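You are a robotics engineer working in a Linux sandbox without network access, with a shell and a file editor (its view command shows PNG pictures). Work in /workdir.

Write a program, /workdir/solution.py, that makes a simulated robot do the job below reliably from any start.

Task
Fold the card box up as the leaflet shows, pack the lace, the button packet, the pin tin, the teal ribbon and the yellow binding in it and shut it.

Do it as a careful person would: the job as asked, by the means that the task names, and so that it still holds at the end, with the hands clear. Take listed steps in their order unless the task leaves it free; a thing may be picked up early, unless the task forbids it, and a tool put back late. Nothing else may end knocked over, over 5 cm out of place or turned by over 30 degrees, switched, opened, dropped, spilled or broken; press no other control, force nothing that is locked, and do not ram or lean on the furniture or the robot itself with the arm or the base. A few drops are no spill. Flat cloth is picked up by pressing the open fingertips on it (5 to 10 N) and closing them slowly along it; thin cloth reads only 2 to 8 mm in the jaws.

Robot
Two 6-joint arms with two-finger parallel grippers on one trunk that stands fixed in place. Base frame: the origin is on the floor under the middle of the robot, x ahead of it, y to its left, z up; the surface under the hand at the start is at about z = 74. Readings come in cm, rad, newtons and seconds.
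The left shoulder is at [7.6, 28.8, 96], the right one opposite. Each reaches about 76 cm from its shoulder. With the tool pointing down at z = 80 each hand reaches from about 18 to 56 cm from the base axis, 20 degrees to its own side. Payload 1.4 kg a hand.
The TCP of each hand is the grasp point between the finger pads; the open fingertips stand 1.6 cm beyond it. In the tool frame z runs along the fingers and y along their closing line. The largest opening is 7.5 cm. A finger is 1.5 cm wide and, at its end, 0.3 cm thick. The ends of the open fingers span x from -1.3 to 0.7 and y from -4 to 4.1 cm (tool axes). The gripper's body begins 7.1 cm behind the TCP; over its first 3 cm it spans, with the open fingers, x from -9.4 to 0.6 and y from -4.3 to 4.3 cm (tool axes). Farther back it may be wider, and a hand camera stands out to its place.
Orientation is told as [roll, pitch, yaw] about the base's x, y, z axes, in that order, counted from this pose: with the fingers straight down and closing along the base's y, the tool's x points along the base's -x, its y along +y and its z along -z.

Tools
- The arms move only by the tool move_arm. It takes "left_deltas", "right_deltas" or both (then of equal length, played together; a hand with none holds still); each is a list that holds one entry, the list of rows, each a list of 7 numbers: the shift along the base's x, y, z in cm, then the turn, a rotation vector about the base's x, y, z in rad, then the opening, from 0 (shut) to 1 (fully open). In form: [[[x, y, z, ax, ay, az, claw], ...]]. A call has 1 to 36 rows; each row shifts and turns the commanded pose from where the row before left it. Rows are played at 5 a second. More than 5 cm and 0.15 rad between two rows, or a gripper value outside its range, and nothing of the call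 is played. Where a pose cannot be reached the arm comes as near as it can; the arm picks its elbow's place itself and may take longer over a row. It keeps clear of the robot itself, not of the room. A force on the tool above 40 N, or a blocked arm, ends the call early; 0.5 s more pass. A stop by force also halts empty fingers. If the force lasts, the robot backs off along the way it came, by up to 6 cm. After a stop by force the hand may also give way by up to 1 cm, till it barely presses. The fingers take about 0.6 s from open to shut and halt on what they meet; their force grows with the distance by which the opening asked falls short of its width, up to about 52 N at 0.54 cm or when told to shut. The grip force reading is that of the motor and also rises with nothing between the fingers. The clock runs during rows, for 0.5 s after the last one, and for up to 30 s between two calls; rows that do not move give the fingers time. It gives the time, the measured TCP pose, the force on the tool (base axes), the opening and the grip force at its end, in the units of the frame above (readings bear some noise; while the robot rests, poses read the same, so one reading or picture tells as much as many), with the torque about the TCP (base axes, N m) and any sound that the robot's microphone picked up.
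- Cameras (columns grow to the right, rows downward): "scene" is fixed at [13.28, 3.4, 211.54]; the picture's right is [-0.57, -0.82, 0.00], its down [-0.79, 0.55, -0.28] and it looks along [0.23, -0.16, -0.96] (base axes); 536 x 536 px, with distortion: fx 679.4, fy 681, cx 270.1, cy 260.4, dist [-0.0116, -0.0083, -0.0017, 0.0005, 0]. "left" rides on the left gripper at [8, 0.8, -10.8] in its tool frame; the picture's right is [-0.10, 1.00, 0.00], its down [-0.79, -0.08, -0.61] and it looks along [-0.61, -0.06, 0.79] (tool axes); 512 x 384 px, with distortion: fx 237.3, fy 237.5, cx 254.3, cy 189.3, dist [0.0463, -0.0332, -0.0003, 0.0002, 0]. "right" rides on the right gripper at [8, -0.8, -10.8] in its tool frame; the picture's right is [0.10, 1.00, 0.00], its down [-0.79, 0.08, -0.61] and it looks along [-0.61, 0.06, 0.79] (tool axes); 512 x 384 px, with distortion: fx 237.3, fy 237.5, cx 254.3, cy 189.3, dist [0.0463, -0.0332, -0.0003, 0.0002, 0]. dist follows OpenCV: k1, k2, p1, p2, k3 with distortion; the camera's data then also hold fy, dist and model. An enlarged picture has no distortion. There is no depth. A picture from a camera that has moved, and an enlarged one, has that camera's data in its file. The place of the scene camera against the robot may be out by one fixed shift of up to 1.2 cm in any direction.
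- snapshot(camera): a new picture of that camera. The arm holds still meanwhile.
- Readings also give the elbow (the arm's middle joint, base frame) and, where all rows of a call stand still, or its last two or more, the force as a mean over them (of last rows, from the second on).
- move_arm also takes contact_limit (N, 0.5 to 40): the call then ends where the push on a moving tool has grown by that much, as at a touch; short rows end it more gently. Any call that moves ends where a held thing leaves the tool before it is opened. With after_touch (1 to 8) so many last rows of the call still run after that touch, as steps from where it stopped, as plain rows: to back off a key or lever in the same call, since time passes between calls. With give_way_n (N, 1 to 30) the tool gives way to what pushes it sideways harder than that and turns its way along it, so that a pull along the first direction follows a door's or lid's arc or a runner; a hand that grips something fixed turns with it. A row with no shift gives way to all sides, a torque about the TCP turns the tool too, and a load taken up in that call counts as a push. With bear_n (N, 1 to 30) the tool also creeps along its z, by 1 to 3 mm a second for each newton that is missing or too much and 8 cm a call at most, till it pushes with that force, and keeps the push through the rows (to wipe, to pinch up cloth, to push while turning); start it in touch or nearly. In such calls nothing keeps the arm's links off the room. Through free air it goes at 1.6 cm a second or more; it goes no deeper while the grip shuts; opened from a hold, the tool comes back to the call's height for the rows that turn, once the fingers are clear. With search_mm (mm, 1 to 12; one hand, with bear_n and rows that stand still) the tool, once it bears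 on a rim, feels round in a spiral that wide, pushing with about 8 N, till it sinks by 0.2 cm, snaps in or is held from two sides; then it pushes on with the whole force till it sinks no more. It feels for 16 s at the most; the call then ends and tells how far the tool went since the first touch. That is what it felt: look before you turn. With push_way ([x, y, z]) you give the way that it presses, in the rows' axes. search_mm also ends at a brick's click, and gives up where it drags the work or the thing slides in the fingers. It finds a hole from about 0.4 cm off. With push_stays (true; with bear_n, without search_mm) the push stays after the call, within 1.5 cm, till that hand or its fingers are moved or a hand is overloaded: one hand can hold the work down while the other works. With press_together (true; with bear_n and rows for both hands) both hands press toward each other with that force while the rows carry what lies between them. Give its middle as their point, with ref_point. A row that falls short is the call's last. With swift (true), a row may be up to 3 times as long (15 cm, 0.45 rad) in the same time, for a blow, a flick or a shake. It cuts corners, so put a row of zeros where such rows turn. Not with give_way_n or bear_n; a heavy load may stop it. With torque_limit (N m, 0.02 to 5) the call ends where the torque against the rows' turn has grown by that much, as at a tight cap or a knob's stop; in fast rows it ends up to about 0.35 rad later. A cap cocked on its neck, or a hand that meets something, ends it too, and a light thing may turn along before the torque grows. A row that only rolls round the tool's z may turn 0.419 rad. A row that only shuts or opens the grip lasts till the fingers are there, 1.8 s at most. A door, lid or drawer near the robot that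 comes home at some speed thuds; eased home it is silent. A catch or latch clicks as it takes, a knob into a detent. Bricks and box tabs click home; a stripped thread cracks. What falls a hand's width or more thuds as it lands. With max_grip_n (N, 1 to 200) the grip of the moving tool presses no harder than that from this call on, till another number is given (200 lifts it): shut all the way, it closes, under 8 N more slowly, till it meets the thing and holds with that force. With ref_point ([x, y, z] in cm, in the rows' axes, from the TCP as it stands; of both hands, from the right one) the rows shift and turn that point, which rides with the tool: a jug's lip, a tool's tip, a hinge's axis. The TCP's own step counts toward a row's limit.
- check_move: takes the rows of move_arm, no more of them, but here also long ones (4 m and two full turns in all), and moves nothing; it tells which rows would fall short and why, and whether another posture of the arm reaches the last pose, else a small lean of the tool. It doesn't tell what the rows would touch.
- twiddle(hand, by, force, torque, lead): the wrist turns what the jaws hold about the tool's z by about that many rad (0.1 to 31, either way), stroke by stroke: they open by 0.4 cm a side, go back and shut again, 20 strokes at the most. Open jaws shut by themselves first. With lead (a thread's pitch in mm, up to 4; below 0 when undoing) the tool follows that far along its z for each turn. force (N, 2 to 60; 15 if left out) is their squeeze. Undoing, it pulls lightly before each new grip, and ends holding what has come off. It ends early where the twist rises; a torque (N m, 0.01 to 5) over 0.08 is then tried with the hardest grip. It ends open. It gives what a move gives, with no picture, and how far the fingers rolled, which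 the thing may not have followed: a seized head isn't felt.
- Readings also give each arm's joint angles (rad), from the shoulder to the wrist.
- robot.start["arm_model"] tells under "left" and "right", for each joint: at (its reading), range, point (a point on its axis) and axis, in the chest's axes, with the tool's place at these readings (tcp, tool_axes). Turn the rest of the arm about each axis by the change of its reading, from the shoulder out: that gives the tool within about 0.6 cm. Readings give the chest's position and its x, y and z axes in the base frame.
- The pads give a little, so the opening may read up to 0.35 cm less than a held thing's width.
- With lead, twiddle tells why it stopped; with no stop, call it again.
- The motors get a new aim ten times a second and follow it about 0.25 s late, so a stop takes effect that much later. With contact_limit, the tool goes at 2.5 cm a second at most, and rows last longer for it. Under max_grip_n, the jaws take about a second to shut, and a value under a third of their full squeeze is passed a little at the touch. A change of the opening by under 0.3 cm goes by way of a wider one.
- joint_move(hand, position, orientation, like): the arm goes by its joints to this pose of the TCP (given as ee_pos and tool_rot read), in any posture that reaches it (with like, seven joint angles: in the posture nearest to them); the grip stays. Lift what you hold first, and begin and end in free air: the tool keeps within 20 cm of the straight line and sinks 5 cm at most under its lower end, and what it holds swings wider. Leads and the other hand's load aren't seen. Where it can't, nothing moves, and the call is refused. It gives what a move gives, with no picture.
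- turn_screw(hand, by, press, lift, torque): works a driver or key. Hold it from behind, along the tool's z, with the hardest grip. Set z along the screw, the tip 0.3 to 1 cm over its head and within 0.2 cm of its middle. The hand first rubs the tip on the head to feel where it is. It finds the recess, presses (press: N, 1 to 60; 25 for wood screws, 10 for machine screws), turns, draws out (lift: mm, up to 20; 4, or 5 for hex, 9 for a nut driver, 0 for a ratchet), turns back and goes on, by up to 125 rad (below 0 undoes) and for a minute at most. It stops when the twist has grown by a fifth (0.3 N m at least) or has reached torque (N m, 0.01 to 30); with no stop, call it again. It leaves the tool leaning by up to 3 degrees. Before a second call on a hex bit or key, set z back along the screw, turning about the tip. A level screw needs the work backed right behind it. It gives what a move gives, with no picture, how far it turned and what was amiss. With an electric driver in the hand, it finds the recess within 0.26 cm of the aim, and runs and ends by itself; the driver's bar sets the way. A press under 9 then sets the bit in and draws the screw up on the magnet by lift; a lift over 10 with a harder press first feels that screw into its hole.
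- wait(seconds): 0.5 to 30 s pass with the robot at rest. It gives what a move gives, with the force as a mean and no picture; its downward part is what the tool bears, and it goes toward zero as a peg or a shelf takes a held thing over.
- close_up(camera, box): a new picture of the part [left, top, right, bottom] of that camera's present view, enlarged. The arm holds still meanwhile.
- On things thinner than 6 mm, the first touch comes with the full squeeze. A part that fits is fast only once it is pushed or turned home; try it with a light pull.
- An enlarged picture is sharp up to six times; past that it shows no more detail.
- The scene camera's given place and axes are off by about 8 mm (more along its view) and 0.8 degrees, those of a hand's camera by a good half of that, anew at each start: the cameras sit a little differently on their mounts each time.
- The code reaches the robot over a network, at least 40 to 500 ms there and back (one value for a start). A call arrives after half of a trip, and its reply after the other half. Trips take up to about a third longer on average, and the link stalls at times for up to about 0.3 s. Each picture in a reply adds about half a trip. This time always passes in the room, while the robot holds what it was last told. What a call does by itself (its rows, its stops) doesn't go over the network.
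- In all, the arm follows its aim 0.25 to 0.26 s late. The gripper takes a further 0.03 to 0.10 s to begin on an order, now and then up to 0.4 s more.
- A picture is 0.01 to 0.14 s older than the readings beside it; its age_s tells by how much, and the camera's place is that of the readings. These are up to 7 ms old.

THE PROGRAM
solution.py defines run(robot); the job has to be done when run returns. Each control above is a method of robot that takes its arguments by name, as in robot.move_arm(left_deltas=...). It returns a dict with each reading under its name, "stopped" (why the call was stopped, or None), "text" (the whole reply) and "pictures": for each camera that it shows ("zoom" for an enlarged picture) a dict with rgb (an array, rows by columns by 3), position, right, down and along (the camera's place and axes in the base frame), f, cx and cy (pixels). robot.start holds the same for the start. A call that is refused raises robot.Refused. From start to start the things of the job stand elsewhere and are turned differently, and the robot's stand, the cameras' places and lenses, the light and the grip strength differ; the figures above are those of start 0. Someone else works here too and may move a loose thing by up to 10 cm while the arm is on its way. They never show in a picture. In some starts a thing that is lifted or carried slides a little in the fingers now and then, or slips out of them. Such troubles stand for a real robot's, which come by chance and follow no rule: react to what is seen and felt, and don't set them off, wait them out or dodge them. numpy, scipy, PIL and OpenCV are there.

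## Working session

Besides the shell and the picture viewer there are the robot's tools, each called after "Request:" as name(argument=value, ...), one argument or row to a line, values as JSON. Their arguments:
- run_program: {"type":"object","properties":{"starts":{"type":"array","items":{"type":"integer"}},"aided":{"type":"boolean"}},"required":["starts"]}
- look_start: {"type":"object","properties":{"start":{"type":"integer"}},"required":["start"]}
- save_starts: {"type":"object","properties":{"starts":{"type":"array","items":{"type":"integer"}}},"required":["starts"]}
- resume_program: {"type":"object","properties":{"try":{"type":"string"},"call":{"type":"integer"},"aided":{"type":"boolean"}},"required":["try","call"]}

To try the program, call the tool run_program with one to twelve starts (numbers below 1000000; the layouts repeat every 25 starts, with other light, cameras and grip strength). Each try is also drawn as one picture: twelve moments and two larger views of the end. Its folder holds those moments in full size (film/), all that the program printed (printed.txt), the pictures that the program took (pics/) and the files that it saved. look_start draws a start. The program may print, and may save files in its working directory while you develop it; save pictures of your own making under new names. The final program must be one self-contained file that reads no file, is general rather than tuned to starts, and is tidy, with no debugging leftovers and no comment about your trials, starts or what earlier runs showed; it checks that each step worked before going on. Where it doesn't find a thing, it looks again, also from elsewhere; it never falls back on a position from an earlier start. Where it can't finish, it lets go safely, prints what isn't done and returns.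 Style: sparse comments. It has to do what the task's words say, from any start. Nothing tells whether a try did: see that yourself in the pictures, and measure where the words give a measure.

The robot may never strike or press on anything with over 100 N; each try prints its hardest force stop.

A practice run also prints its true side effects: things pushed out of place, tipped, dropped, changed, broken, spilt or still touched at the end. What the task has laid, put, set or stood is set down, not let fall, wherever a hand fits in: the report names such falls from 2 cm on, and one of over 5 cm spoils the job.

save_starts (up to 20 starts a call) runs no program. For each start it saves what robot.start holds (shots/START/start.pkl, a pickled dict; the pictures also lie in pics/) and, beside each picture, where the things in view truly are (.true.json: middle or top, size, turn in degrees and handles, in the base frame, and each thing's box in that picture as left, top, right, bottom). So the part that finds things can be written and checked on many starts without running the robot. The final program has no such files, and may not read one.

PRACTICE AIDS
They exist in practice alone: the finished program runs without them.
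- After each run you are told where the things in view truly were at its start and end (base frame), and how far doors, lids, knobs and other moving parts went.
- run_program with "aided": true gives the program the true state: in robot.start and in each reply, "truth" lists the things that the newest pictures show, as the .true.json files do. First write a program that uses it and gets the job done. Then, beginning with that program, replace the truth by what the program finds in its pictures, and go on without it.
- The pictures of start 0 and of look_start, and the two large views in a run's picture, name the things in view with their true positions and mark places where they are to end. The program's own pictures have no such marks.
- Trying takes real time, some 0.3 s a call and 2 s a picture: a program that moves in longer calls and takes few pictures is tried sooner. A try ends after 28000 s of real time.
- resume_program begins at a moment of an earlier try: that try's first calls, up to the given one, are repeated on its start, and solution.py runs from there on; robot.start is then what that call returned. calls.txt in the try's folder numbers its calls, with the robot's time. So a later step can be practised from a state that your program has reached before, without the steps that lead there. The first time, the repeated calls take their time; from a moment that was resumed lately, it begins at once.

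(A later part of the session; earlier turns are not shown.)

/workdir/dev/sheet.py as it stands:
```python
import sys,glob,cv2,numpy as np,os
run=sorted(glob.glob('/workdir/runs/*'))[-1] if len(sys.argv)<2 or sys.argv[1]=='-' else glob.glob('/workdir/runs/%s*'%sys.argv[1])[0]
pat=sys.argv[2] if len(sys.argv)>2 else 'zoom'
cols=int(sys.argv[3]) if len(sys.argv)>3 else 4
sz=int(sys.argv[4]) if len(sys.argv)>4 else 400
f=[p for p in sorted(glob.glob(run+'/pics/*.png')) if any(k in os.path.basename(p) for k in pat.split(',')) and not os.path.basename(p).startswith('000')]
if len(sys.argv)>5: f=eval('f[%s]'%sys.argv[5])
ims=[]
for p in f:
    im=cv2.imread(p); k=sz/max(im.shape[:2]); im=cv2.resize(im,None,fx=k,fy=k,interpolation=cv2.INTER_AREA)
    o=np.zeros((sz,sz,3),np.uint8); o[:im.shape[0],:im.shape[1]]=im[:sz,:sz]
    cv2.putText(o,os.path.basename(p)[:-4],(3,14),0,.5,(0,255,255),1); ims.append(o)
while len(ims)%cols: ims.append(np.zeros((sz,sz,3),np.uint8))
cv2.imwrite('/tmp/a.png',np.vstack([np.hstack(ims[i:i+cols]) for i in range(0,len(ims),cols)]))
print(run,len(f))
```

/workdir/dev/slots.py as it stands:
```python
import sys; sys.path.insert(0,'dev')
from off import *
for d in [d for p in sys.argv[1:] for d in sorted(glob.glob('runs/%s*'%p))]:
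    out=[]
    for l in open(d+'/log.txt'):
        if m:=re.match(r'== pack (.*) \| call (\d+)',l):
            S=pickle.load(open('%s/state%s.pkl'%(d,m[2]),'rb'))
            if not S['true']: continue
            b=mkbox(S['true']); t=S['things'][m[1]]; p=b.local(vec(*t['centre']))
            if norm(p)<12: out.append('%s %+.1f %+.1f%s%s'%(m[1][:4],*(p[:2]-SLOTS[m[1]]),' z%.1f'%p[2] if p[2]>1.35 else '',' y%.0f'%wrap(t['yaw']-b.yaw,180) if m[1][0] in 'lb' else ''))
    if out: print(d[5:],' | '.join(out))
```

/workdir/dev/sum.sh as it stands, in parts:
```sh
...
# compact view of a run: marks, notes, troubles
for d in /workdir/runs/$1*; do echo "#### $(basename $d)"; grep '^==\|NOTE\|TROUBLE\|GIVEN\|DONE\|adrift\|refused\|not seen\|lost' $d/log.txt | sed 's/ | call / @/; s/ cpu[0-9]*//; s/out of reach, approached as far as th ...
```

Request:
resume_program(
  try="091_start12",
  call=500,
  aided=true,
)

```text
start 12: the program ran to its end; ended at 934 s after 29 calls; force stops 0; side effects: none; picture: runs/093_start12/film.png
truly, at the start (base frame, cm): card box middle [51.4, -14.7, 74.1], turned -3.0 degrees; lace middle [45.9, 29.1, 74.9], turned 97.0 degrees; card box inside top [51.4, -14.6, 74.3], turned -3.0 degrees; button packet middle [33.4, 4.1, 74.9], turned 147.0 degrees; pin tin middle [52.1, -43.4, 74.9], turned 110.0 degrees; teal ribbon middle [40.4, -39.4, 74.9], turned 43.0 degrees; yellow binding middle [33.6, -17.5, 74.9], turned 154.0 degrees; card box left front ear middle [39.3, -24.9, 74.1], turned to -0.0 degrees (shut 90.0, open 0.0); card box inner wall middle [50.6, -30.7, 74.1], turned to 0.0 degrees (shut 90.0, open 0.0); card box wall top middle [50.8, -28.0, 74.1], turned to -0.0 degrees (shut 90.0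, open 0.0); card box front wall middle [50.9, -25.3, 74.1], turned to -0.0 degrees (shut 90.0, open 0.0); card box left side middle [39.8, -14.2, 74.1], turned to 0.0 degrees (shut 90.0, open 0.0); card box left back ear middle [40.3, -3.7, 74.1], turned to 0.0 degrees (shut 90.0, open 0.0); card box right front ear middle [62.4, -26.0, 74.1], turned to -0.0 degrees (shut 90.0, open 0.0); card box lid flap middle [52.7, 15.5, 74.1], turned to 0.0 degrees (shut 90.0, open 0.0); card box back wall middle [51.9, -4.2, 74.1], turned to -0.0 degrees (shut 90.0, open 0.0)
truly, at the end (base frame, cm): card box middle [38.4, -7.0, 74.1], turned -1.0 degrees; lace middle [49.3, 34.5, 74.9], turned -173.0 degrees; card box inside top [38.4, -6.8, 74.3], turned -1.0 degrees; button packet middle [35.3, 34.4, 74.9], turned -171.0 degrees; pin tin middle [52.1, -43.4, 74.9], turned 110.0 degrees; teal ribbon middle [40.4, -39.4, 74.9], turned 43.0 degrees; card box wall top middle [38.3, -14.9, 79.0], turned to 79.9 degrees (shut 90.0, open 0.0); card box left front ear middle [32.0, -14.7, 76.6], turned to 89.6 degrees (shut 90.0, open 0.0); card box inner wall middle [38.3, -14.5, 76.7], turned to 99.1 degrees (shut 90.0, open 0.0); card box front wall middle [38.3, -15.2, 76.6], turned to 89.5 degrees (shut 90.0, open 0.0); card box right back ear middle [45.0, 0.7, 76.6], turned to 89.1 degrees (shut 90.0, open 0.0); card box left back ear middle [32.0, 1.4, 76.6], turned to 79.2 degrees (shut 90.0, open 0.0); card box back wall middle [38.6, 3.6, 74.2], turned to 0.1 degrees (shut 90.0, open 0.0); card box left side middle [29.2, -6.9, 76.6], turned to 88.7 degrees (shut 90.0, open 0.0); card box right side middle [47.6, -7.2, 76.6], turned to 88.7 degrees (shut 90.0, open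 0.0); card box right front ear middle [44.5, -15.0, 76.6], turned to 89.6 degrees (shut 90.0, open 0.0)
truly, parts that move: card box left front ear turns from 90 (shut) to 0 (open) degrees: -0 at the start, -0 to 103.4 on the way, 89.6 at the end; card box inner wall turns from 90 (shut) to 0 (open) degrees: 0 at the start, 0 to 109.4 on the way, 99.1 at the end; card box wall top turns from 90 (shut) to 0 (open) degrees: -0 at the start, -0 to 97.7 on the way, 79.9 at the end; card box front wall turns from 90 (shut) to 0 (open) degrees: -0 at the start, -0 to 91.8 on the way, 89.5 at the end; card box left side turns from 90 (shut) to 0 (open) degrees: 0 at the start, 0 to 90.3 on the way, 88.7 at the end; card box left back ear turns from 90 (shut) to 0 (open) degrees: 0 at the start, 0 to 79.3 on the way, 79.2 at the end; card box right front ear turns from 90 (shut) to 0 (open) degrees: -0 at the start, -0 to 102.8 on the way, 89.6 at the end; card box lid flap turns from 90 (shut) to 0 (open) degrees: 0 at the start, 0 to 0.2 on the way, 0.2 at the end
```

```bash
cd /workdir && cut -c1-200 runs/093*/log.txt
```

```text
   look1 mis 0.00 off [ 0.11 -0.6 ] -1.0 nF+16
== resumed | call 505 t892 cpu1 (38.5 -7.1 -1) nW85 fW86? nF85 fF84 nB79? fB89? F51 I99 fw1
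pair right  hold [0.37 5.42 1.9 ] [ 0.   -0.47 -0.88] room 3.1 merit 3.9
pin l tip [ 0.01  4.77 -0.05] F [ -0.54   0.72 -22.56] w0.00 lag0.13 9.8 (38.5 -7.1 -1) F51? I99 T54
  . r tip [-5.39 -5.35  5.44] F [ 0.52  0.69 -0.58] w4.84 lag0.02 0.4 (38.5 -7.1 -1) F76 I104 T57
  . r tip [-5.49 -5.11  4.43] F [ 0.94  0.64 -3.18] w4.60 lag0.03 0.8 (38.5 -7.1 -1) F78 I116 T59
  . r tip [-5.29 -5.23  3.27] F [ 0.86  0.06 -3.33] w4.24 lag0.03 0.8 (38.5 -7.1 -1) F81 I128 T62
  . r tip [-5.27 -5.88  2.06] F [ 1.04 -1.17 -2.27] w3.20 lag0.03 0.9 (38.5 -7.1 -1) F86 I147 T71
  . r tip [-5.22 -6.65  2.02] F [ 1.23 -0.12 -2.53] w2.25 lag0.02 0.9 (38.5 -7.1 -1) F88 I158 T81
squeeze r tip [-5.34 -8.22  2.09] F [ 0.54 -0.06 -2.29] w0.88 lag0.02 0.5 (38.5 -7.1 -1) F90 I180 T71
push 6 r tip [ 6.05 -8.51  6.01] F [  2.58   0.15 -10.67] w0.96 lag0.06 2.2 (38.5 -7.1 -1) F90 I180 T75
push 12 r tip [ 6.09 -8.68  5.77] F [  2.15   0.59 -15.61] w0.96 lag0.08 3.3 (38.5 -7.1 -1) F90 I180 T80
NOTE ['heard: click, click']
push 18 r tip [ 5.99 -8.75  5.37] F [  1.78   0.65 -19.89] w0.97 lag0.10 4.3 (38.5 -7.1 -1) F90 I180 T80
== lock | call 529 t934 cpu3 (38.4 -7.0 -1) nW89 fW89 nF90 fF90 nB79 fB89 F90 I179 fw1?
```

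```bash
cd /workdir && python3 dev/slots.py 088 087 086 2>&1 | cut -c1-200; awk '/== fold_flap/{f=1} f{print}' runs/088_start2/log.txt | cut -c1-150 | head -60
```

```text
088_start0 teal +0.0 +0.1 | pin  +0.8 +0.3 | yell +0.4 +0.2 z2.1 | lace +0.8 -0.3 y3 | butt +0.6 +1.2 y-4 | yell +1.0 +0.0 | yell +0.6 +0.8 z2.1 | yell +0.6 +0.7 z2.1 | yell +0.8 -1.9 z2.3 | yell +0.8
088_start13 teal +0.2 +0.0 | pin  +0.4 -0.1 | yell +0.6 -0.1 | lace -0.5 +0.4 y1 | lace -0.5 +1.2 y0 | yell +1.2 -0.1 | yell +1.1 -0.1 | lace +8.5 +1.3 y-2
088_start2 teal -0.1 +0.3 | pin  -0.0 +0.2 | yell -0.3 +0.1 | lace -0.1 +0.3 y1 | butt -0.1 +0.7 y1
088_start4 teal -0.3 +0.2 | pin  -0.5 +0.2 | yell -0.7 +0.1 | lace -0.3 +0.0 y-4 | butt -0.1 +0.3 y-1
088_start6 teal -0.4 +0.5 | pin  -0.1 +0.3 | yell -0.5 +0.2 | lace -0.1 +0.3 y1 | butt -0.4 +0.3 y0
088_start7 teal -0.3 -0.2 | pin  -0.0 -0.2 | yell -0.1 -0.4 | lace +0.3 -0.1 y0 | butt -0.1 +0.3 y-1
087_start14 teal -0.1 -0.7 | pin  -0.4 -0.3 | yell -0.1 -0.4 | lace -0.2 +0.3 y1 | butt +0.4 +1.0 y-1
087_start19 teal -0.5 -0.4 | pin  -0.5 -0.5 | yell -0.7 -0.1 | lace -0.1 +0.1 y-1 | butt +0.0 +0.2 y0
== fold_flap flap | call 590 t1277 cpu64 (38.7 -9.3 12) nW89? fW90? nF90 fF90 nB87? fB91? F90 I179 B31? nw85 fw85 fl57
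pair left  hold [ 0.18 -0.53  1.9 ] [ 0.1   0.46 -0.88] room 1.9 merit 0.1
pin r tip [0.38 0.79 0.06] F [ -0.5   -0.71 -20.08] w0.04 lag0.12 7.4 (38.7 -9.3 12) B31? L-0?
raised l tip [ 2.48  3.09 19.76] F [ 1.43 -2.04 -4.34] w4.02 lag0.07 2.0 (38.7 -9.3 12) B90 L-0?
   look19 mis 0.03 off [0.02 0.9 ] 1.7 L+8 nw+5 fl-29
== raise_back back | call 605 t1320 cpu66 (38.7 -9.3 12) nW89? fW90? nF90 fF90 nB87? fB91? F90 I179 B90? L4 nw85 fw85 fl57
TROUBLE the hands cannot both reach the box
   look20 mis 0.00 off [0.05 0.9 ] 1.5 L+10 nw+5
== fold_flap flap | call 610 t1326 cpu67 (38.7 -9.3 12) nW89? fW90? nF90 fF90 nB87? fB91? F90 I179 B90? L4 nw85 fw85 fl57
took r tip [-9.06 -1.46  3.9 ] F [-0.2  -0.11  0.98] w0.24 lag0.01 0.2 (38.8 -9.2 12) nW89 fW90 nF90? fF90? nB87 fB91 F90 I179 B39 L4? nw85 fw85? fl57
   look21 mis 0.00 off [0.1 0.9] 1.6 L+5 nw+5
== move box | call 631 t1371 cpu68 (39.0 -9.7 10) nW89 fW90? nF90? fF90? nB87? fB91? F90 I179 B38 L3 nw85 fw85 fl57
   seen teal ribbon [-0.12 -0.19] 
low r tip [-10.73 -32.64  -0.12] F [ 0.68 -1.11 -6.39] w7.46 lag0.03 0.7 (39.0 -9.7 10) nW89 fW90 nF90? fF90? nB87 fB91? F90 I179 B38? L3 nw85? fw85 f
  picked teal ribbon 4.87 of 5.0, level -0.12
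put r tip [-5.34 -1.4   0.34] F [ 0.27 -0.13 -1.19] w4.87 lag0.01 0.2 (39.0 -9.7 10) nW89 fW90 nF90? fF90? nB87 fB91 F90 I179 B38 L3? nw85 fw85? fl57?
   look22 mis 0.00 off [0.08 0.85] 1.4 L+6 nw+5
== pack teal ribbon | call 663 t1430 cpu69 (39.0 -9.7 10) nW89 fW90 nF90? fF90? nB87? fB91? F90 I179 B38? L3 nw85 fw85 fl57
   seen pin tin [ 0.04 -0.03] 
low r tip [  0.19 -26.38  -0.11] F [ 0.78 -0.63 -4.23] w7.19 lag0.02 0.7 (39.0 -9.7 10) nW89 fW90 nF90? fF90? nB87 fB91 F90 I179 B38 L3? nw85? fw85? f
  picked pin tin 4.62 of 4.8, level -0.11
put r tip [-0.16 -1.51  0.25] F [ 0.04 -0.05 -0.15] w4.62 lag0.00 0.0 (39.0 -9.7 10) nW89 fW90 nF90? fF90? nB87 fB91 F90 I179 B38 L3 nw85? fw85? fl57?
   look23 mis 0.00 off [0.08 0.85] 1.4 B-5 L+7 nw+5
== pack pin tin | call 696 t1489 cpu71 (39.0 -9.7 10) nW89 fW90? nF90? fF90? nB87? fB91? F90 I179 B38 L3 nw85 fw85 fl57
   seen yellow binding [ 0.3  -0.38] 
low r tip [ 11.83 -29.38   0.03] F [ 0.47 -0.41 -2.64] w7.47 lag0.03 0.8 (39.0 -9.7 10) nW89 fW90 nF90? fF90? nB87? fB91 F90 I179 B38? L3? nw85? fw85 
  picked yellow binding 4.92 of 5.0, level 0.03
put r tip [ 5.25 -1.55  0.33] F [-0.02 -0.03 -0.12] w4.92 lag0.01 0.1 (39.0 -9.7 10) nW89 fW90 nF90? fF90? nB87 fB91 F90 I179 B38 L3? nw85? fw85 fl57?
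   look24 mis 0.00 off [0.08 0.85] 1.4 B-7 L+10 nw+5
== pack yellow binding | call 726 t1542 cpu72 (39.0 -9.7 10) nW89 fW90? nF90? fF90? nB87? fB91? F90 I179 B38 L3 nw85 fw85 fl57
   seen lace [ 1.01 -0.5 ] 1
low l tip [23.51 47.22 -0.06] F [ 1.74 -0.51 -3.25] w7.48 lag0.05 0.9 (39.0 -9.7 10) nW89 fW90 nF90? fF90? nB87 fB91 F90 I179 B38 L3? nw85? fw85 fl57?
  picked lace 4.95 of 5.0, level -0.06
put l tip [-4.36  4.58  0.78] F [ 0.35 -0.17 -0.52] w4.95 lag0.02 0.2 (38.8 -9.6 10) nW89 fW90 nF90? fF90? nB84 fB91 F90 I179 B37 L3 nw85? fw85? fl57?
   look25 mis 0.00 off [0.05 0.85] 0.7 L+5 nw+5
== pack lace | call 756 t1596 cpu73 (38.4 -9.1 10) nW89 fW90? nF90? fF90? nB84? fB91? F90 I179 B36 L3 nw85 fw85 fl57
   seen button packet [-0.02 -0.24] 0
low l tip [ 9.83 42.41 -0.15] F [ 2.25 -0.82 -6.1 ] w6.38 lag0.04 0.9 (38.4 -9.1 10) nW89 fW90 nF90? fF90? nB84 fB91? F90 I179 B36? L3 nw85? fw85 fl57
  picked button packet 3.90 of 4.0, level -0.15
put l tip [3.23 5.04 0.45] F [ 0.16 -0.19 -0.68] w3.90 lag0.06 0.2 (38.4 -9.1 10) nW89 fW90 nF90? fF90? nB84 fB89 F90 I179 B36 L3 nw85? fw85? fl57?
   look26 mis 0.00 off [-0.02  0.85] 1.1 nw+5
== pack button packet | call 786 t1648 cpu74 (38.5 -8.8 11) nW89 fW90? nF90? fF90? nB84? fB85? F90 I179 B35 L3 nw85 fw85 fl57
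shut -1 -10 1 20 [np.float64(10.4), np.float64(10.8), np.float64(12.3), np.float64(13.9), np.float64(13.7)]
pushed l tip [-0.28  3.57  8.16] F [ 0.7  -2.46 -3.92] w7.28 lag0.06 1.4 (38.5 -8.8 11) nB90 fB90 B90 L57 nw87 fw85? fl56
  . r tip [-0.2  -6.55 11.34] F [-0.24 -0.11 -0.88] w5.40 lag0.02 0.5 (38.4 -8.8 11) nB90 fB90 B90 L59 nw87 fw87? fl63
  . r tip [-0.32 -6.16 10.16] F [-0.52  0.69 -0.05] w4.57 lag0.02 0.5 (38.2 -8.2 11) nB89 fB90 B88 L64 nw87 fw87? fl74
  . r tip [-0.31 -4.91  9.97] F [-0.15  2.02 -1.41] w3.76 lag0.04 0.9 (38.2 -8.2 11) nB89 fB90 B85 L65 nw87 fw87? fl98
  . r tip [-0.18 -4.61  9.85] F [ 0.48  2.59 -2.36] w3.21 lag0.03 0.8 (38.2 -8.2 11) nB89 fB90 B84 L66 nw87 fw87? fl104
  . r tip [-0.26 -5.04  8.57] F [ 0.54  2.12 -2.15] w3.21 lag0.02 0.6 (38.3 -8.2 11) nB89 fB89 B84 L71 nw87 fw87? fl104
  . r tip [-0.2  -5.5   7.07] F [ 0.09  1.23 -0.86] w3.39 lag0.02 0.4 (38.3 -8.2 11) nB89 fB89 B85 L76 nw87 fw87? fl101
  . r tip [-0.16 -5.8   5.99] F [-0.21  0.56 -0.09] w3.39 lag0.02 0.3 (38.3 -8.2 11) nB89 fB89 B86 L80 nw87 fw87? fl99
  . r tip [-0.15 -6.09  5.41] F [-0.29  1.    0.74] w3.38 lag0.01 0.6 (38.3 -8.2 11) nB89 fB89 B86 L83 nw87 fw87? fl93
off r tip [-0.79 -6.88  9.16] F [-1.28 -2.24  3.23] w3.36 lag0.02 0.5 (38.3 -8.2 11) nB89 fB89 B86 L83 nw87 fw87? fl92
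flush r tip [ 0.56 -4.54  5.54] F [ 0.48  0.12 -2.43] w0.01 lag0.01 0.5 (38.3 -8.2 11) nB89 fB89 B87 L90 nw88 fw87? fl89
flush r tip [ 0.56 -4.59  5.15] F [ 0.6   0.24 -2.85] w0.01 lag0.02 0.6 (38.3 -8.2 11) nB90 fB89 B87 L92 nw88 fw87? fl88
flush r tip [ 0.56 -4.59  5.15] F [ 0.6   0.24 -2.85] w0.01 lag0.02 0.6 (38.3 -8.2 11) nB90 fB89 B87 L92 nw88 fw87? fl88
   look27 mis 0.00 off [0.03 0.8 ] 0.4 nB+21 nw+5
== shut lid | call 816 t1713 cpu76 (38.3 -8.2 11) nW89? fW90? nF90 fF90? nB90 fB89 F90 I179 B87 L92 nw88 fw88? fl88
DONE
```

```bash
cd /workdir && cat dev/off.py; ls runs/088_start2/pics | tail -32 | tr '\n' ' '
```

```text
import glob,pickle,time
for f in sorted(glob.glob('/workdir/src/*.py')): exec(open(f).read())
def log(*a): print(*a)
class Fake:
    def __init__(s,n=14): s.start=pickle.load(open('/workdir/shots/%d/start.pkl'%n,'rb'))
def offline(run=None,base=0,n=14):
    rig=Rig(Fake(n)); box=None
    if run:
        S=pickle.load(open(glob.glob('/workdir/runs/%s*/state%d.pkl'%(run,base))[0],'rb'))
        box=Box([0,0,74],0); vars(box).update(S['true'])
    return rig,box
import json,os
_sums={}
def load_views(d,rec):
    if d not in _sums:
        _sums[d]={}
        for p in glob.glob(d+'/pics/*.png'):
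            rgb=cv2.imread(p)[...,::-1]; _sums[d][int(rgb[::7,::7].sum())]=p
    out=[]
    class R: arms=[]
    for v in rec['views']:
        p=_sums[d][v['sum']]; rgb=cv2.imread(p)[...,::-1].copy()
        view=View(dict(v['source'][1],rgb=rgb),Pose(**v['pose']),R)
        view.free=np.unpackbits(v['free'])[:view.free.size].reshape(view.free.shape).astype('f4')
        view.balance(v['colour']); view.source=v['source']; view.path=p; out.append(view)
    return out
def mkbox(v):
    b=Box([0,0,74],0); vars(b).update(copy.deepcopy(v)); return b
def draw(view,box,colour=(255,255,0),img=None):
    img=np.clip(view.rgb*(0.6+0.4*view.free[...,None]),0,255).astype('u1')[...,::-1].copy() if img is None else img
    for o,(R,t) in zip(OUTLINES,box.frames().values()):
        cv2.polylines(img,[np.round(view.project(o@R.T+t)*16).astype('i4')],True,colour,1,cv2.LINE_AA,4)
    return img
def restore(run,call):
    d=glob.glob('/workdir/runs/%s*'%run)[0]; S=pickle.load(open('%s/state%d.pkl'%(d,call),'rb'))
    robot=Fake(int(d.split('start')[-1])%25 if int(d.split('start')[-1])%25<20 else 0); robot.start.update(S['reply']); robot.start['arm_model']=S['model']
    place=Workplace(robot); rig=place.rig
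    for a,(s,e) in zip(rig.arms,S['arms']): a.sent=Pose(**s); a.error=e
    vars(place.box).update(S['box']); place.items={k:Item(k,*v) for k,v in S['items'].items()}
    place.edge,place.tabs,place.eyes.mounts,place.eyes.colour=S['edge'],S['tabs'],S['mounts'],S['colour']
    rig.safe=max(TABLE+8,place.box.corners()[:,2].max()+2.5)
    return place
781_left.json 781_left.png 783_left.json 783_left.png 805_zoom.json 805_zoom.png 806_left.json 806_left.png 807_right.json 807_right.png 808_scene.json 808_scene.png 810_scene.json 810_scene.png 811_left.json 811_left.png 813_left.json 813_left.png 835_zoom.json 835_zoom.png 836_left.json 836_left.png 837_right.json 837_right.png 838_scene.json 838_scene.png 865_zoom.json 865_zoom.png 866_left.json 866_left.png 867_right.json 867_right.png 
```

```bash
cd /workdir && python3 dev/sheet.py 088_start2 zoom,left,right 3 512 "-11:-2"
```

```text
/workdir/runs/088_start2 9
```

View /tmp/a.png

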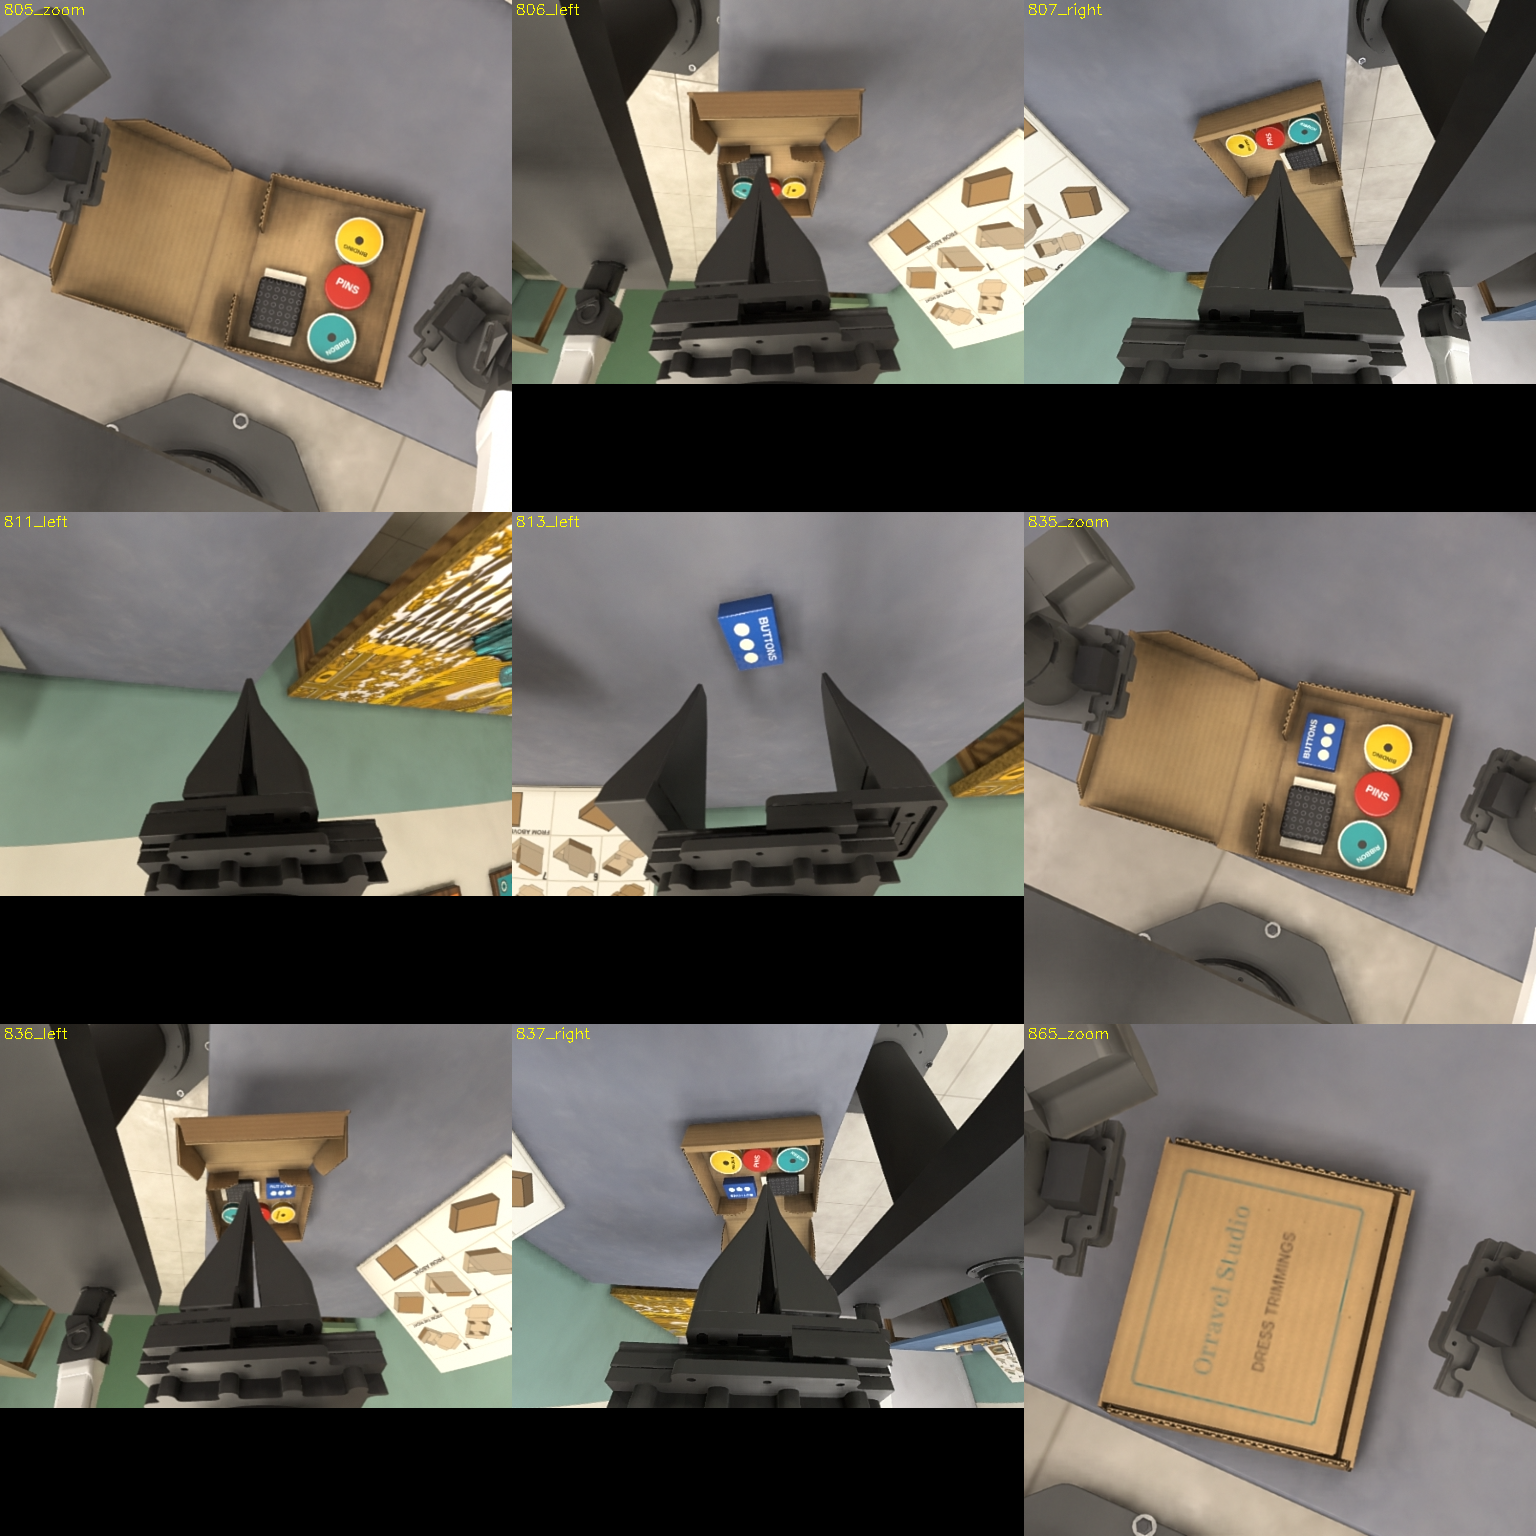

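```bash
cd /workdir && for s in 6 4 7; do echo "## $s"; awk '/^shut/{f=1} f{print}' runs/088_start$s/log.txt | sed 's/n[Bw][0-9?]* //g; s/f[Bw][0-9?]* //g; s/np.float64//g' | cut -c1-150 | head -19; done; grep -h -B1 "== raise_back\|== fold_wing\|== fold_flap" runs/088_start{0,3,4,6,7,13}/log.txt | grep -v '^--' | sed 's/nW.*I179//; s/| call.*cpu[0-9]*//' | paste - - | cut -c1-150; cat dev/ev.py
```

```text
## 6
shut -1 -10 1 10 [(11.3), (11.5), (12.7), (14.6), (12.4)]
pushed l tip [0.06 3.06 8.39] F [ 0.2  -1.52 -3.95] w7.16 lag0.05 1.7 (38.3 -9.2 8) B90 L56 fl56?
  . r tip [-0.91 -7.06 11.  ] F [0.67 0.12 0.43] w5.71 lag0.04 0.6 (38.3 -9.1 8) B90 L60 fl64
  . r tip [-1.02 -6.57 10.17] F [ 1.03  1.04 -0.03] w4.50 lag0.03 1.1 (38.3 -8.6 8) B88 L64 fl78
  . r tip [-1.06 -5.37  9.81] F [ 0.73  2.46 -1.3 ] w4.01 lag0.05 1.1 (38.3 -8.6 8) B86 L64 fl102
  . r tip [-1.03 -4.73  9.82] F [ 1.67  2.91 -2.41] w3.25 lag0.04 1.2 (38.3 -8.7 8) B86 L64 fl113
  . r tip [-0.97 -5.08  8.51] F [ 1.84  2.18 -1.9 ] w3.24 lag0.03 1.1 (38.5 -8.7 9) B84 L70 fl113
  . r tip [-0.7  -5.36  7.26] F [ 1.58  1.08 -1.38] w3.41 lag0.04 0.9 (38.6 -8.7 9) B86 L73 fl115
  . r tip [-0.69 -5.71  6.12] F [ 1.54  0.39 -0.92] w3.40 lag0.03 1.0 (38.6 -8.7 9) B86 L77 fl113
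  . r tip [-0.74 -5.99  5.58] F [ 1.56  0.82 -0.6 ] w3.33 lag0.04 1.1 (38.7 -8.7 9) B87 L80 fl109
off r tip [-1.26 -7.37  9.44] F [ 1.03 -0.93  1.33] w3.34 lag0.04 1.0 (38.4 -8.3 8) B86 L80 fl91
flush r tip [-1.41 -6.98  5.16] F [ 1.18  2.57 -2.16] w0.01 lag0.05 1.6 (38.7 -7.8 9) B86 L80 fl92
flush r tip [-1.41 -6.98  5.16] F [ 1.18  2.57 -2.16] w0.01 lag0.05 1.6 (38.7 -7.8 9) B86 L80 fl92
flush r tip [-1.41 -6.98  5.16] F [ 1.18  2.57 -2.16] w0.01 lag0.05 1.6 (38.7 -7.8 9) B86 L80 fl92
   look24 mis 0.02 off [0.17 0.2 ] 0.9 nB+35 fl+7
== shut lid | call 731 t1608 cpu70 (38.7 -7.8 8) nW89 fW89? nF90 fF90? F90 I179 B86? L80 fl91
GIVEN UP the teal ribbon is not found
## 4
shut -1 -10 1 20 [(9.7), (11.8), (13.2), (14.3), (13.1)]
pushed l tip [0.66 2.66 8.26] F [-0.04 -0.72 -3.32] w7.18 lag0.04 1.7 (38.2 -8.7 12) B90 L56 fl53
  . r tip [ 0.01 -7.46 11.18] F [-0.59  0.56  0.14] w5.38 lag0.02 0.4 (38.1 -8.7 12) B90 L60 fl62
  . r tip [-0.04 -6.94 10.28] F [-0.37  1.82 -0.71] w4.47 lag0.03 0.9 (38.0 -8.3 11) B89 L63 fl77
  . r tip [-0.09 -6.03  9.91] F [ 0.24  3.79 -2.37] w3.78 lag0.05 1.5 (38.0 -8.3 11) B88 L64 fl97
  . r tip [-0.07 -5.2   9.65] F [ 0.95  4.1  -2.66] w3.44 lag0.04 1.3 (38.0 -8.3 11) B84 L68 fl108
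  . r tip [-0.03 -5.25  8.6 ] F [ 1.03  3.17 -2.57] w3.53 lag0.02 0.8 (38.1 -8.3 11) B84 L70 fl114
  . r tip [ 0.06 -5.62  7.24] F [ 0.8   2.17 -1.91] w3.15 lag0.01 0.5 (38.1 -8.3 11) B86 L74 fl118
  . r tip [ 0.07 -5.96  6.25] F [ 0.92  1.82 -2.16] w3.42 lag0.02 0.3 (38.1 -8.3 11) B86 L78 fl114
  . r tip [ 0.1  -6.24  5.55] F [ 0.72  1.77 -1.23] w3.36 lag0.01 0.5 (38.1 -8.3 11) B87 L82 fl109
NOTE ['stopped in row 5 (right hand): the held thing left the tool; the commanded pose is now the measured one']
off r tip [ 0.56 -6.03  7.27] F [0. 0. 0.] w3.32 lag0.00 0.0 (38.0 -8.2 11) B86 L81 fl91
flush r tip [ 1.01 -5.35  5.61] F [ 0.52  0.59 -2.87] w0.00 lag0.01 0.6 (38.0 -8.1 11) B87 L90 fl89
flush r tip [ 1.   -5.29  5.02] F [ 0.37  0.41 -2.34] w0.00 lag0.01 0.5 (38.0 -8.1 11) B87 L93 fl87
flush r tip [ 1.   -5.29  5.02] F [ 0.37  0.41 -2.34] w0.00 lag0.01 0.5 (38.0 -8.1 11) B87 L93 fl87
adrift right [ 0.02 -0.02  0.3 ] [-0.13 -0.23 -0.44  0.72 -0.21 -0.01]
adrift left [ 0.03 -0.1   0.19] [ 0.1  -0.23 -0.07 -0.01  0.02  0.18]
   look26 mis 0.00 off [ 0.6 -0. ] 0.2 nB+41 fB+6
== shut lid | call 822 t1566 cpu88 (38.0 -8.1 11) nW89? fW90? nF90 fF90 F90 I179 B87 L93 fl87
## 7
shut -1 -10 1 20 [(11.1), (11.2), (12.5), (14.8), (12.6)]
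pushed l tip [1.16 3.48 8.6 ] F [-0.35 -3.49 -5.08] w7.19 lag0.08 1.8 (38.2 -9.1 10) B90 L54 fl52?
  . r tip [ 0.37 -6.9  11.21] F [-0.23  0.49 -0.23] w5.15 lag0.02 0.3 (38.1 -9.1 10) B90 L60 fl61
  . r tip [ 0.37 -6.23 10.14] F [-0.21  1.63 -0.15] w4.48 lag0.03 0.8 (38.0 -8.8 9) B88 L64 fl76
  . r tip [ 0.3  -5.17  9.75] F [ 0.08  3.14 -1.26] w3.79 lag0.05 1.3 (38.0 -8.8 9) B87 L64 fl99
  . r tip [ 0.25 -4.53  9.69] F [ 1.08  3.86 -2.45] w3.28 lag0.04 1.2 (38.1 -8.8 9) B86 L65 fl110
  . r tip [ 0.31 -4.85  8.31] F [ 1.2   3.19 -1.57] w3.28 lag0.03 1.0 (38.1 -8.8 9) B85 L71 fl112
  . r tip [ 0.39 -5.15  7.24] F [ 1.28  2.69 -1.72] w3.28 lag0.03 0.7 (38.2 -8.8 10) B85 L74 fl111
  . r tip [ 0.37 -5.37  6.26] F [ 1.11  1.83 -1.53] w3.48 lag0.02 0.4 (38.3 -8.7 10) B86 L78 fl110
  . r tip [ 0.4  -5.73  5.52] F [ 0.69  1.76 -0.25] w3.35 lag0.01 0.7 (38.3 -8.7 11) B86 L82 fl106
off r tip [-0.37 -6.85  9.36] F [-0.24 -0.75  1.65] w3.32 lag0.02 0.4 (38.3 -8.6 10) B86 L81 fl91
flush r tip [ 0.89 -4.54  5.49] F [ 0.63  0.32 -2.44] w0.10 lag0.02 0.4 (38.3 -8.6 10) B87 L91 fl89
flush r tip [ 0.91 -4.57  5.09] F [ 0.59  0.37 -2.35] w0.11 lag0.02 0.4 (38.3 -8.6 10) B87 L92 fl87
flush r tip [ 0.91 -4.57  5.09] F [ 0.59  0.37 -2.35] w0.11 lag0.02 0.4 (38.3 -8.6 10) B87 L92 fl87
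   look26 mis 0.00 off [0.75 0.65] 1.3 nw+6 fl+24
== shut lid | call 823 t1538 cpu74 (38.3 -8.6 10) nW89 fW89? nF90 fF90? F90 I179 B87? L92 fl87
DONE
   look19 mis 0.00 off [ 0.25 -0.3 ] -0.2 	== raise_back back  (38.9 -8.8 11)  B90? L2
   look20 mis 0.00 off [ 0.27 -0.1 ] -0.3 L-5 fl+6	== fold_wing near wing  (38.8 -8.6 11)  B34? nw85 fl-6
   look21 mis 0.00 off [ 0.27 -0.05] 0.1 L-6 fl+6	== fold_wing far wing  (38.6 -8.4 12)  B34? L-2 nw85 fw84 fl-6
   look22 mis 0.00 off [ 0.27 -0.2 ] 0.1 	== fold_flap flap  (38.6 -8.4 12)  B32? nw85 fw84 fl53
   look15 mis 0.01 off [0.1 0.6] 0.6 L-6	== raise_back back  (39.0 -9.2 11)  B37? L5 nw1 fl-1
   look16 mis 0.00 off [0.2  0.65] 0.6 fl+6	== fold_wing near wing  (38.9 -9.1 11)  B37? L2 nw86 fl-6
   look17 mis 0.00 off [0.15 0.55] 0.3 L-5 fl+6	== fold_wing far wing  (38.9 -9.1 11)  B37? L3 nw86 fw84 fl-6
   look18 mis 0.03 off [0.1  0.55] 0.5 L+22 fl-47	== fold_flap flap  (38.9 -9.1 11)  B30? L5 nw86 fw84 fl54
   look19 mis 0.01 off [0.15 0.65] 0.8 fl-47	== raise_back back  (38.9 -9.1 11)  B90? L6 nw86 fw84 fl55
   look20 mis 0.05 off [0.1  0.75] 0.9 L+32 fl-71	== fold_flap flap  (39.1 -9.4 11)  B90? L5 nw86 fw84 fl57
   look21 mis 0.05 off [0.07 0.75] 0.6 L+34 fl-71	== raise_back back  (39.1 -9.4 11)  B90? L5 nw86 fw84 fl57
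   look22 mis 0.05 off [0.07 0.75] 0.6 L+33 fl-71	== raise_back back  (39.1 -9.4 11)  B90? L5 nw86 fw84 fl57
   look23 mis 0.05 off [0.07 0.7 ] 0.6 L+33 fl-71	== raise_back back  (39.1 -9.4 11)  B90? L5 nw86 fw84 fl57
   look16 mis 0.00 off [0.6  0.05] 0.3 	== raise_back back  (38.4 -9.0 11)  B91? L5
   look17 mis 0.00 off [0.52 0.45] 0.6 L-6 fl+5	== fold_wing near wing  (38.4 -9.0 11)  B91? L5 nw85 fl-5
   look18 mis 0.00 off [0.52 0.5 ] 0.2 L-7 fl+6	== fold_wing far wing  (38.3 -9.0 12)  B35? L-2 nw85 fw84 fl-6
   look19 mis 0.00 off [0.52 0.4 ] 0.4 fl+5	== fold_flap flap  (38.3 -9.0 12)  B32? nw85 fw84 fl54
   look13 mis 0.01 off [0.  0.3] 0.1 	== raise_back back  (38.8 -9.4 10)  B37? L6
   look14 mis 0.00 off [0.1 0.4] 0.4 L-5	== fold_wing near wing  (38.7 -9.3 10)  B36? L4 nw85 fl-4
   look15 mis 0.00 off [0.1 0.4] 1.0 fl+6	== fold_wing far wing  (38.6 -9.3 10)  B35? L-2 nw85 fw85? fl-6
   look16 mis 0.01 off [0.05 0.4 ] 0.7 	== fold_flap flap  (38.6 -9.3 10)  B35? nw85 fw85 fl56
   look16 mis 0.00 off [0.88 0.45] 1.0 	== raise_back back  (38.4 -9.6 10)  B37? L5 nw1
   look17 mis 0.04 off [0.98 0.55] 1.0 	== fold_wing near wing  (38.3 -9.3 10)  B36? L3 nw85 fl-3
   look18 mis 0.03 off [1.03 0.05] 1.1 L+6	== fold_wing far wing  (38.2 -9.2 11)  B36? L-2 nw85 fw84 fl-3
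   look19 mis 0.00 off [0.93 0.55] 0.6 	== fold_flap flap  (38.2 -9.2 11)  B36? nw85 fw84 fl52
   look14 mis 0.06 off [-0.82  0.65] 0.1 	== raise_back back  (39.8 -9.0 12)  B90? L4
   look15 mis 0.04 off [-0.82  0.85] -0.2 fl+6	== fold_wing near wing  (39.8 -9.0 12)  B36? L1 nw85 fl-6
   look16 mis 0.00 off [-0.77  0.2 ] -0.4 fl+6	== fold_wing far wing  (39.8 -9.0 12)  B35? L-2 nw85 fw83 fl-6
   look17 mis 0.01 off [-0.62  0.1 ] -0.2 L-13 fl+68	== fold_flap flap  (39.8 -8.9 12)  B34? nw85 fw83 fl54
   look22 mis 0.01 off [-0.82  0.4 ] -0.2 fl+68	== raise_back back  (39.5 -7.4 10)  B90? nw85 fw83 fl54
   look26 mis 0.01 off [-0.72  0.4 ] 0.4 fl+68	== raise_back back  (42.0 -8.4 14)  B39? nw85 fw83 fl54
   look31 mis 0.00 off [-0.7   0.05] 0.0 	== raise_back back  (39.7 -9.1 12)  nw85 fw83? fl53
import sys; sys.path.insert(0,'dev')
from off import *
cv2.setNumThreads(1)
part=int(sys.argv[1]); variants=eval(sys.argv[2]); pats=sys.argv[3].split(','); every=int(sys.argv[4]) if len(sys.argv)>4 else 1
def conv(b):
    b.angle['inner']+=b.angle['top']; b.angle['top']=0; return b
files=[f for p in pats for f in sorted(glob.glob('runs/%s/look*.pkl'%p))][::every][part::2]
TUNE={}; base={}; res=[]
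for f in files:
    rec=pickle.load(open(f,'rb'))
    if not rec['true']: continue
    views=load_views(os.path.dirname(f),rec); t=conv(mkbox(rec['true'])); g=conv(mkbox(rec['guess'])); loose=[n for n in rec['loose'] if n!='top']
    locked=g.angle['front']>85 and t.angle['front']>85 and g.angle['inner']>170 and t.angle['inner']>170
    if locked: g.angle.update(LOCKED)
    row=[]
    for v in variants:
        TUNE.update(base); TUNE.update(v); t0=time.time()
        b=fit_box(views,g,loose,LOCKED if locked else ())
        e={n:b.angle[n]-t.angle[n] for n in ABBR if n in rec['fresh'] and n!='top' and not(locked and n in LOCKED) and (abs(g.angle[n])>3 or n in loose)}
        row.append((e,misfit(views,b),time.time()-t0))
    res.append((f,row))
pickle.dump((variants,res),open('/tmp/ev%d.pkl'%part,'wb'))
```

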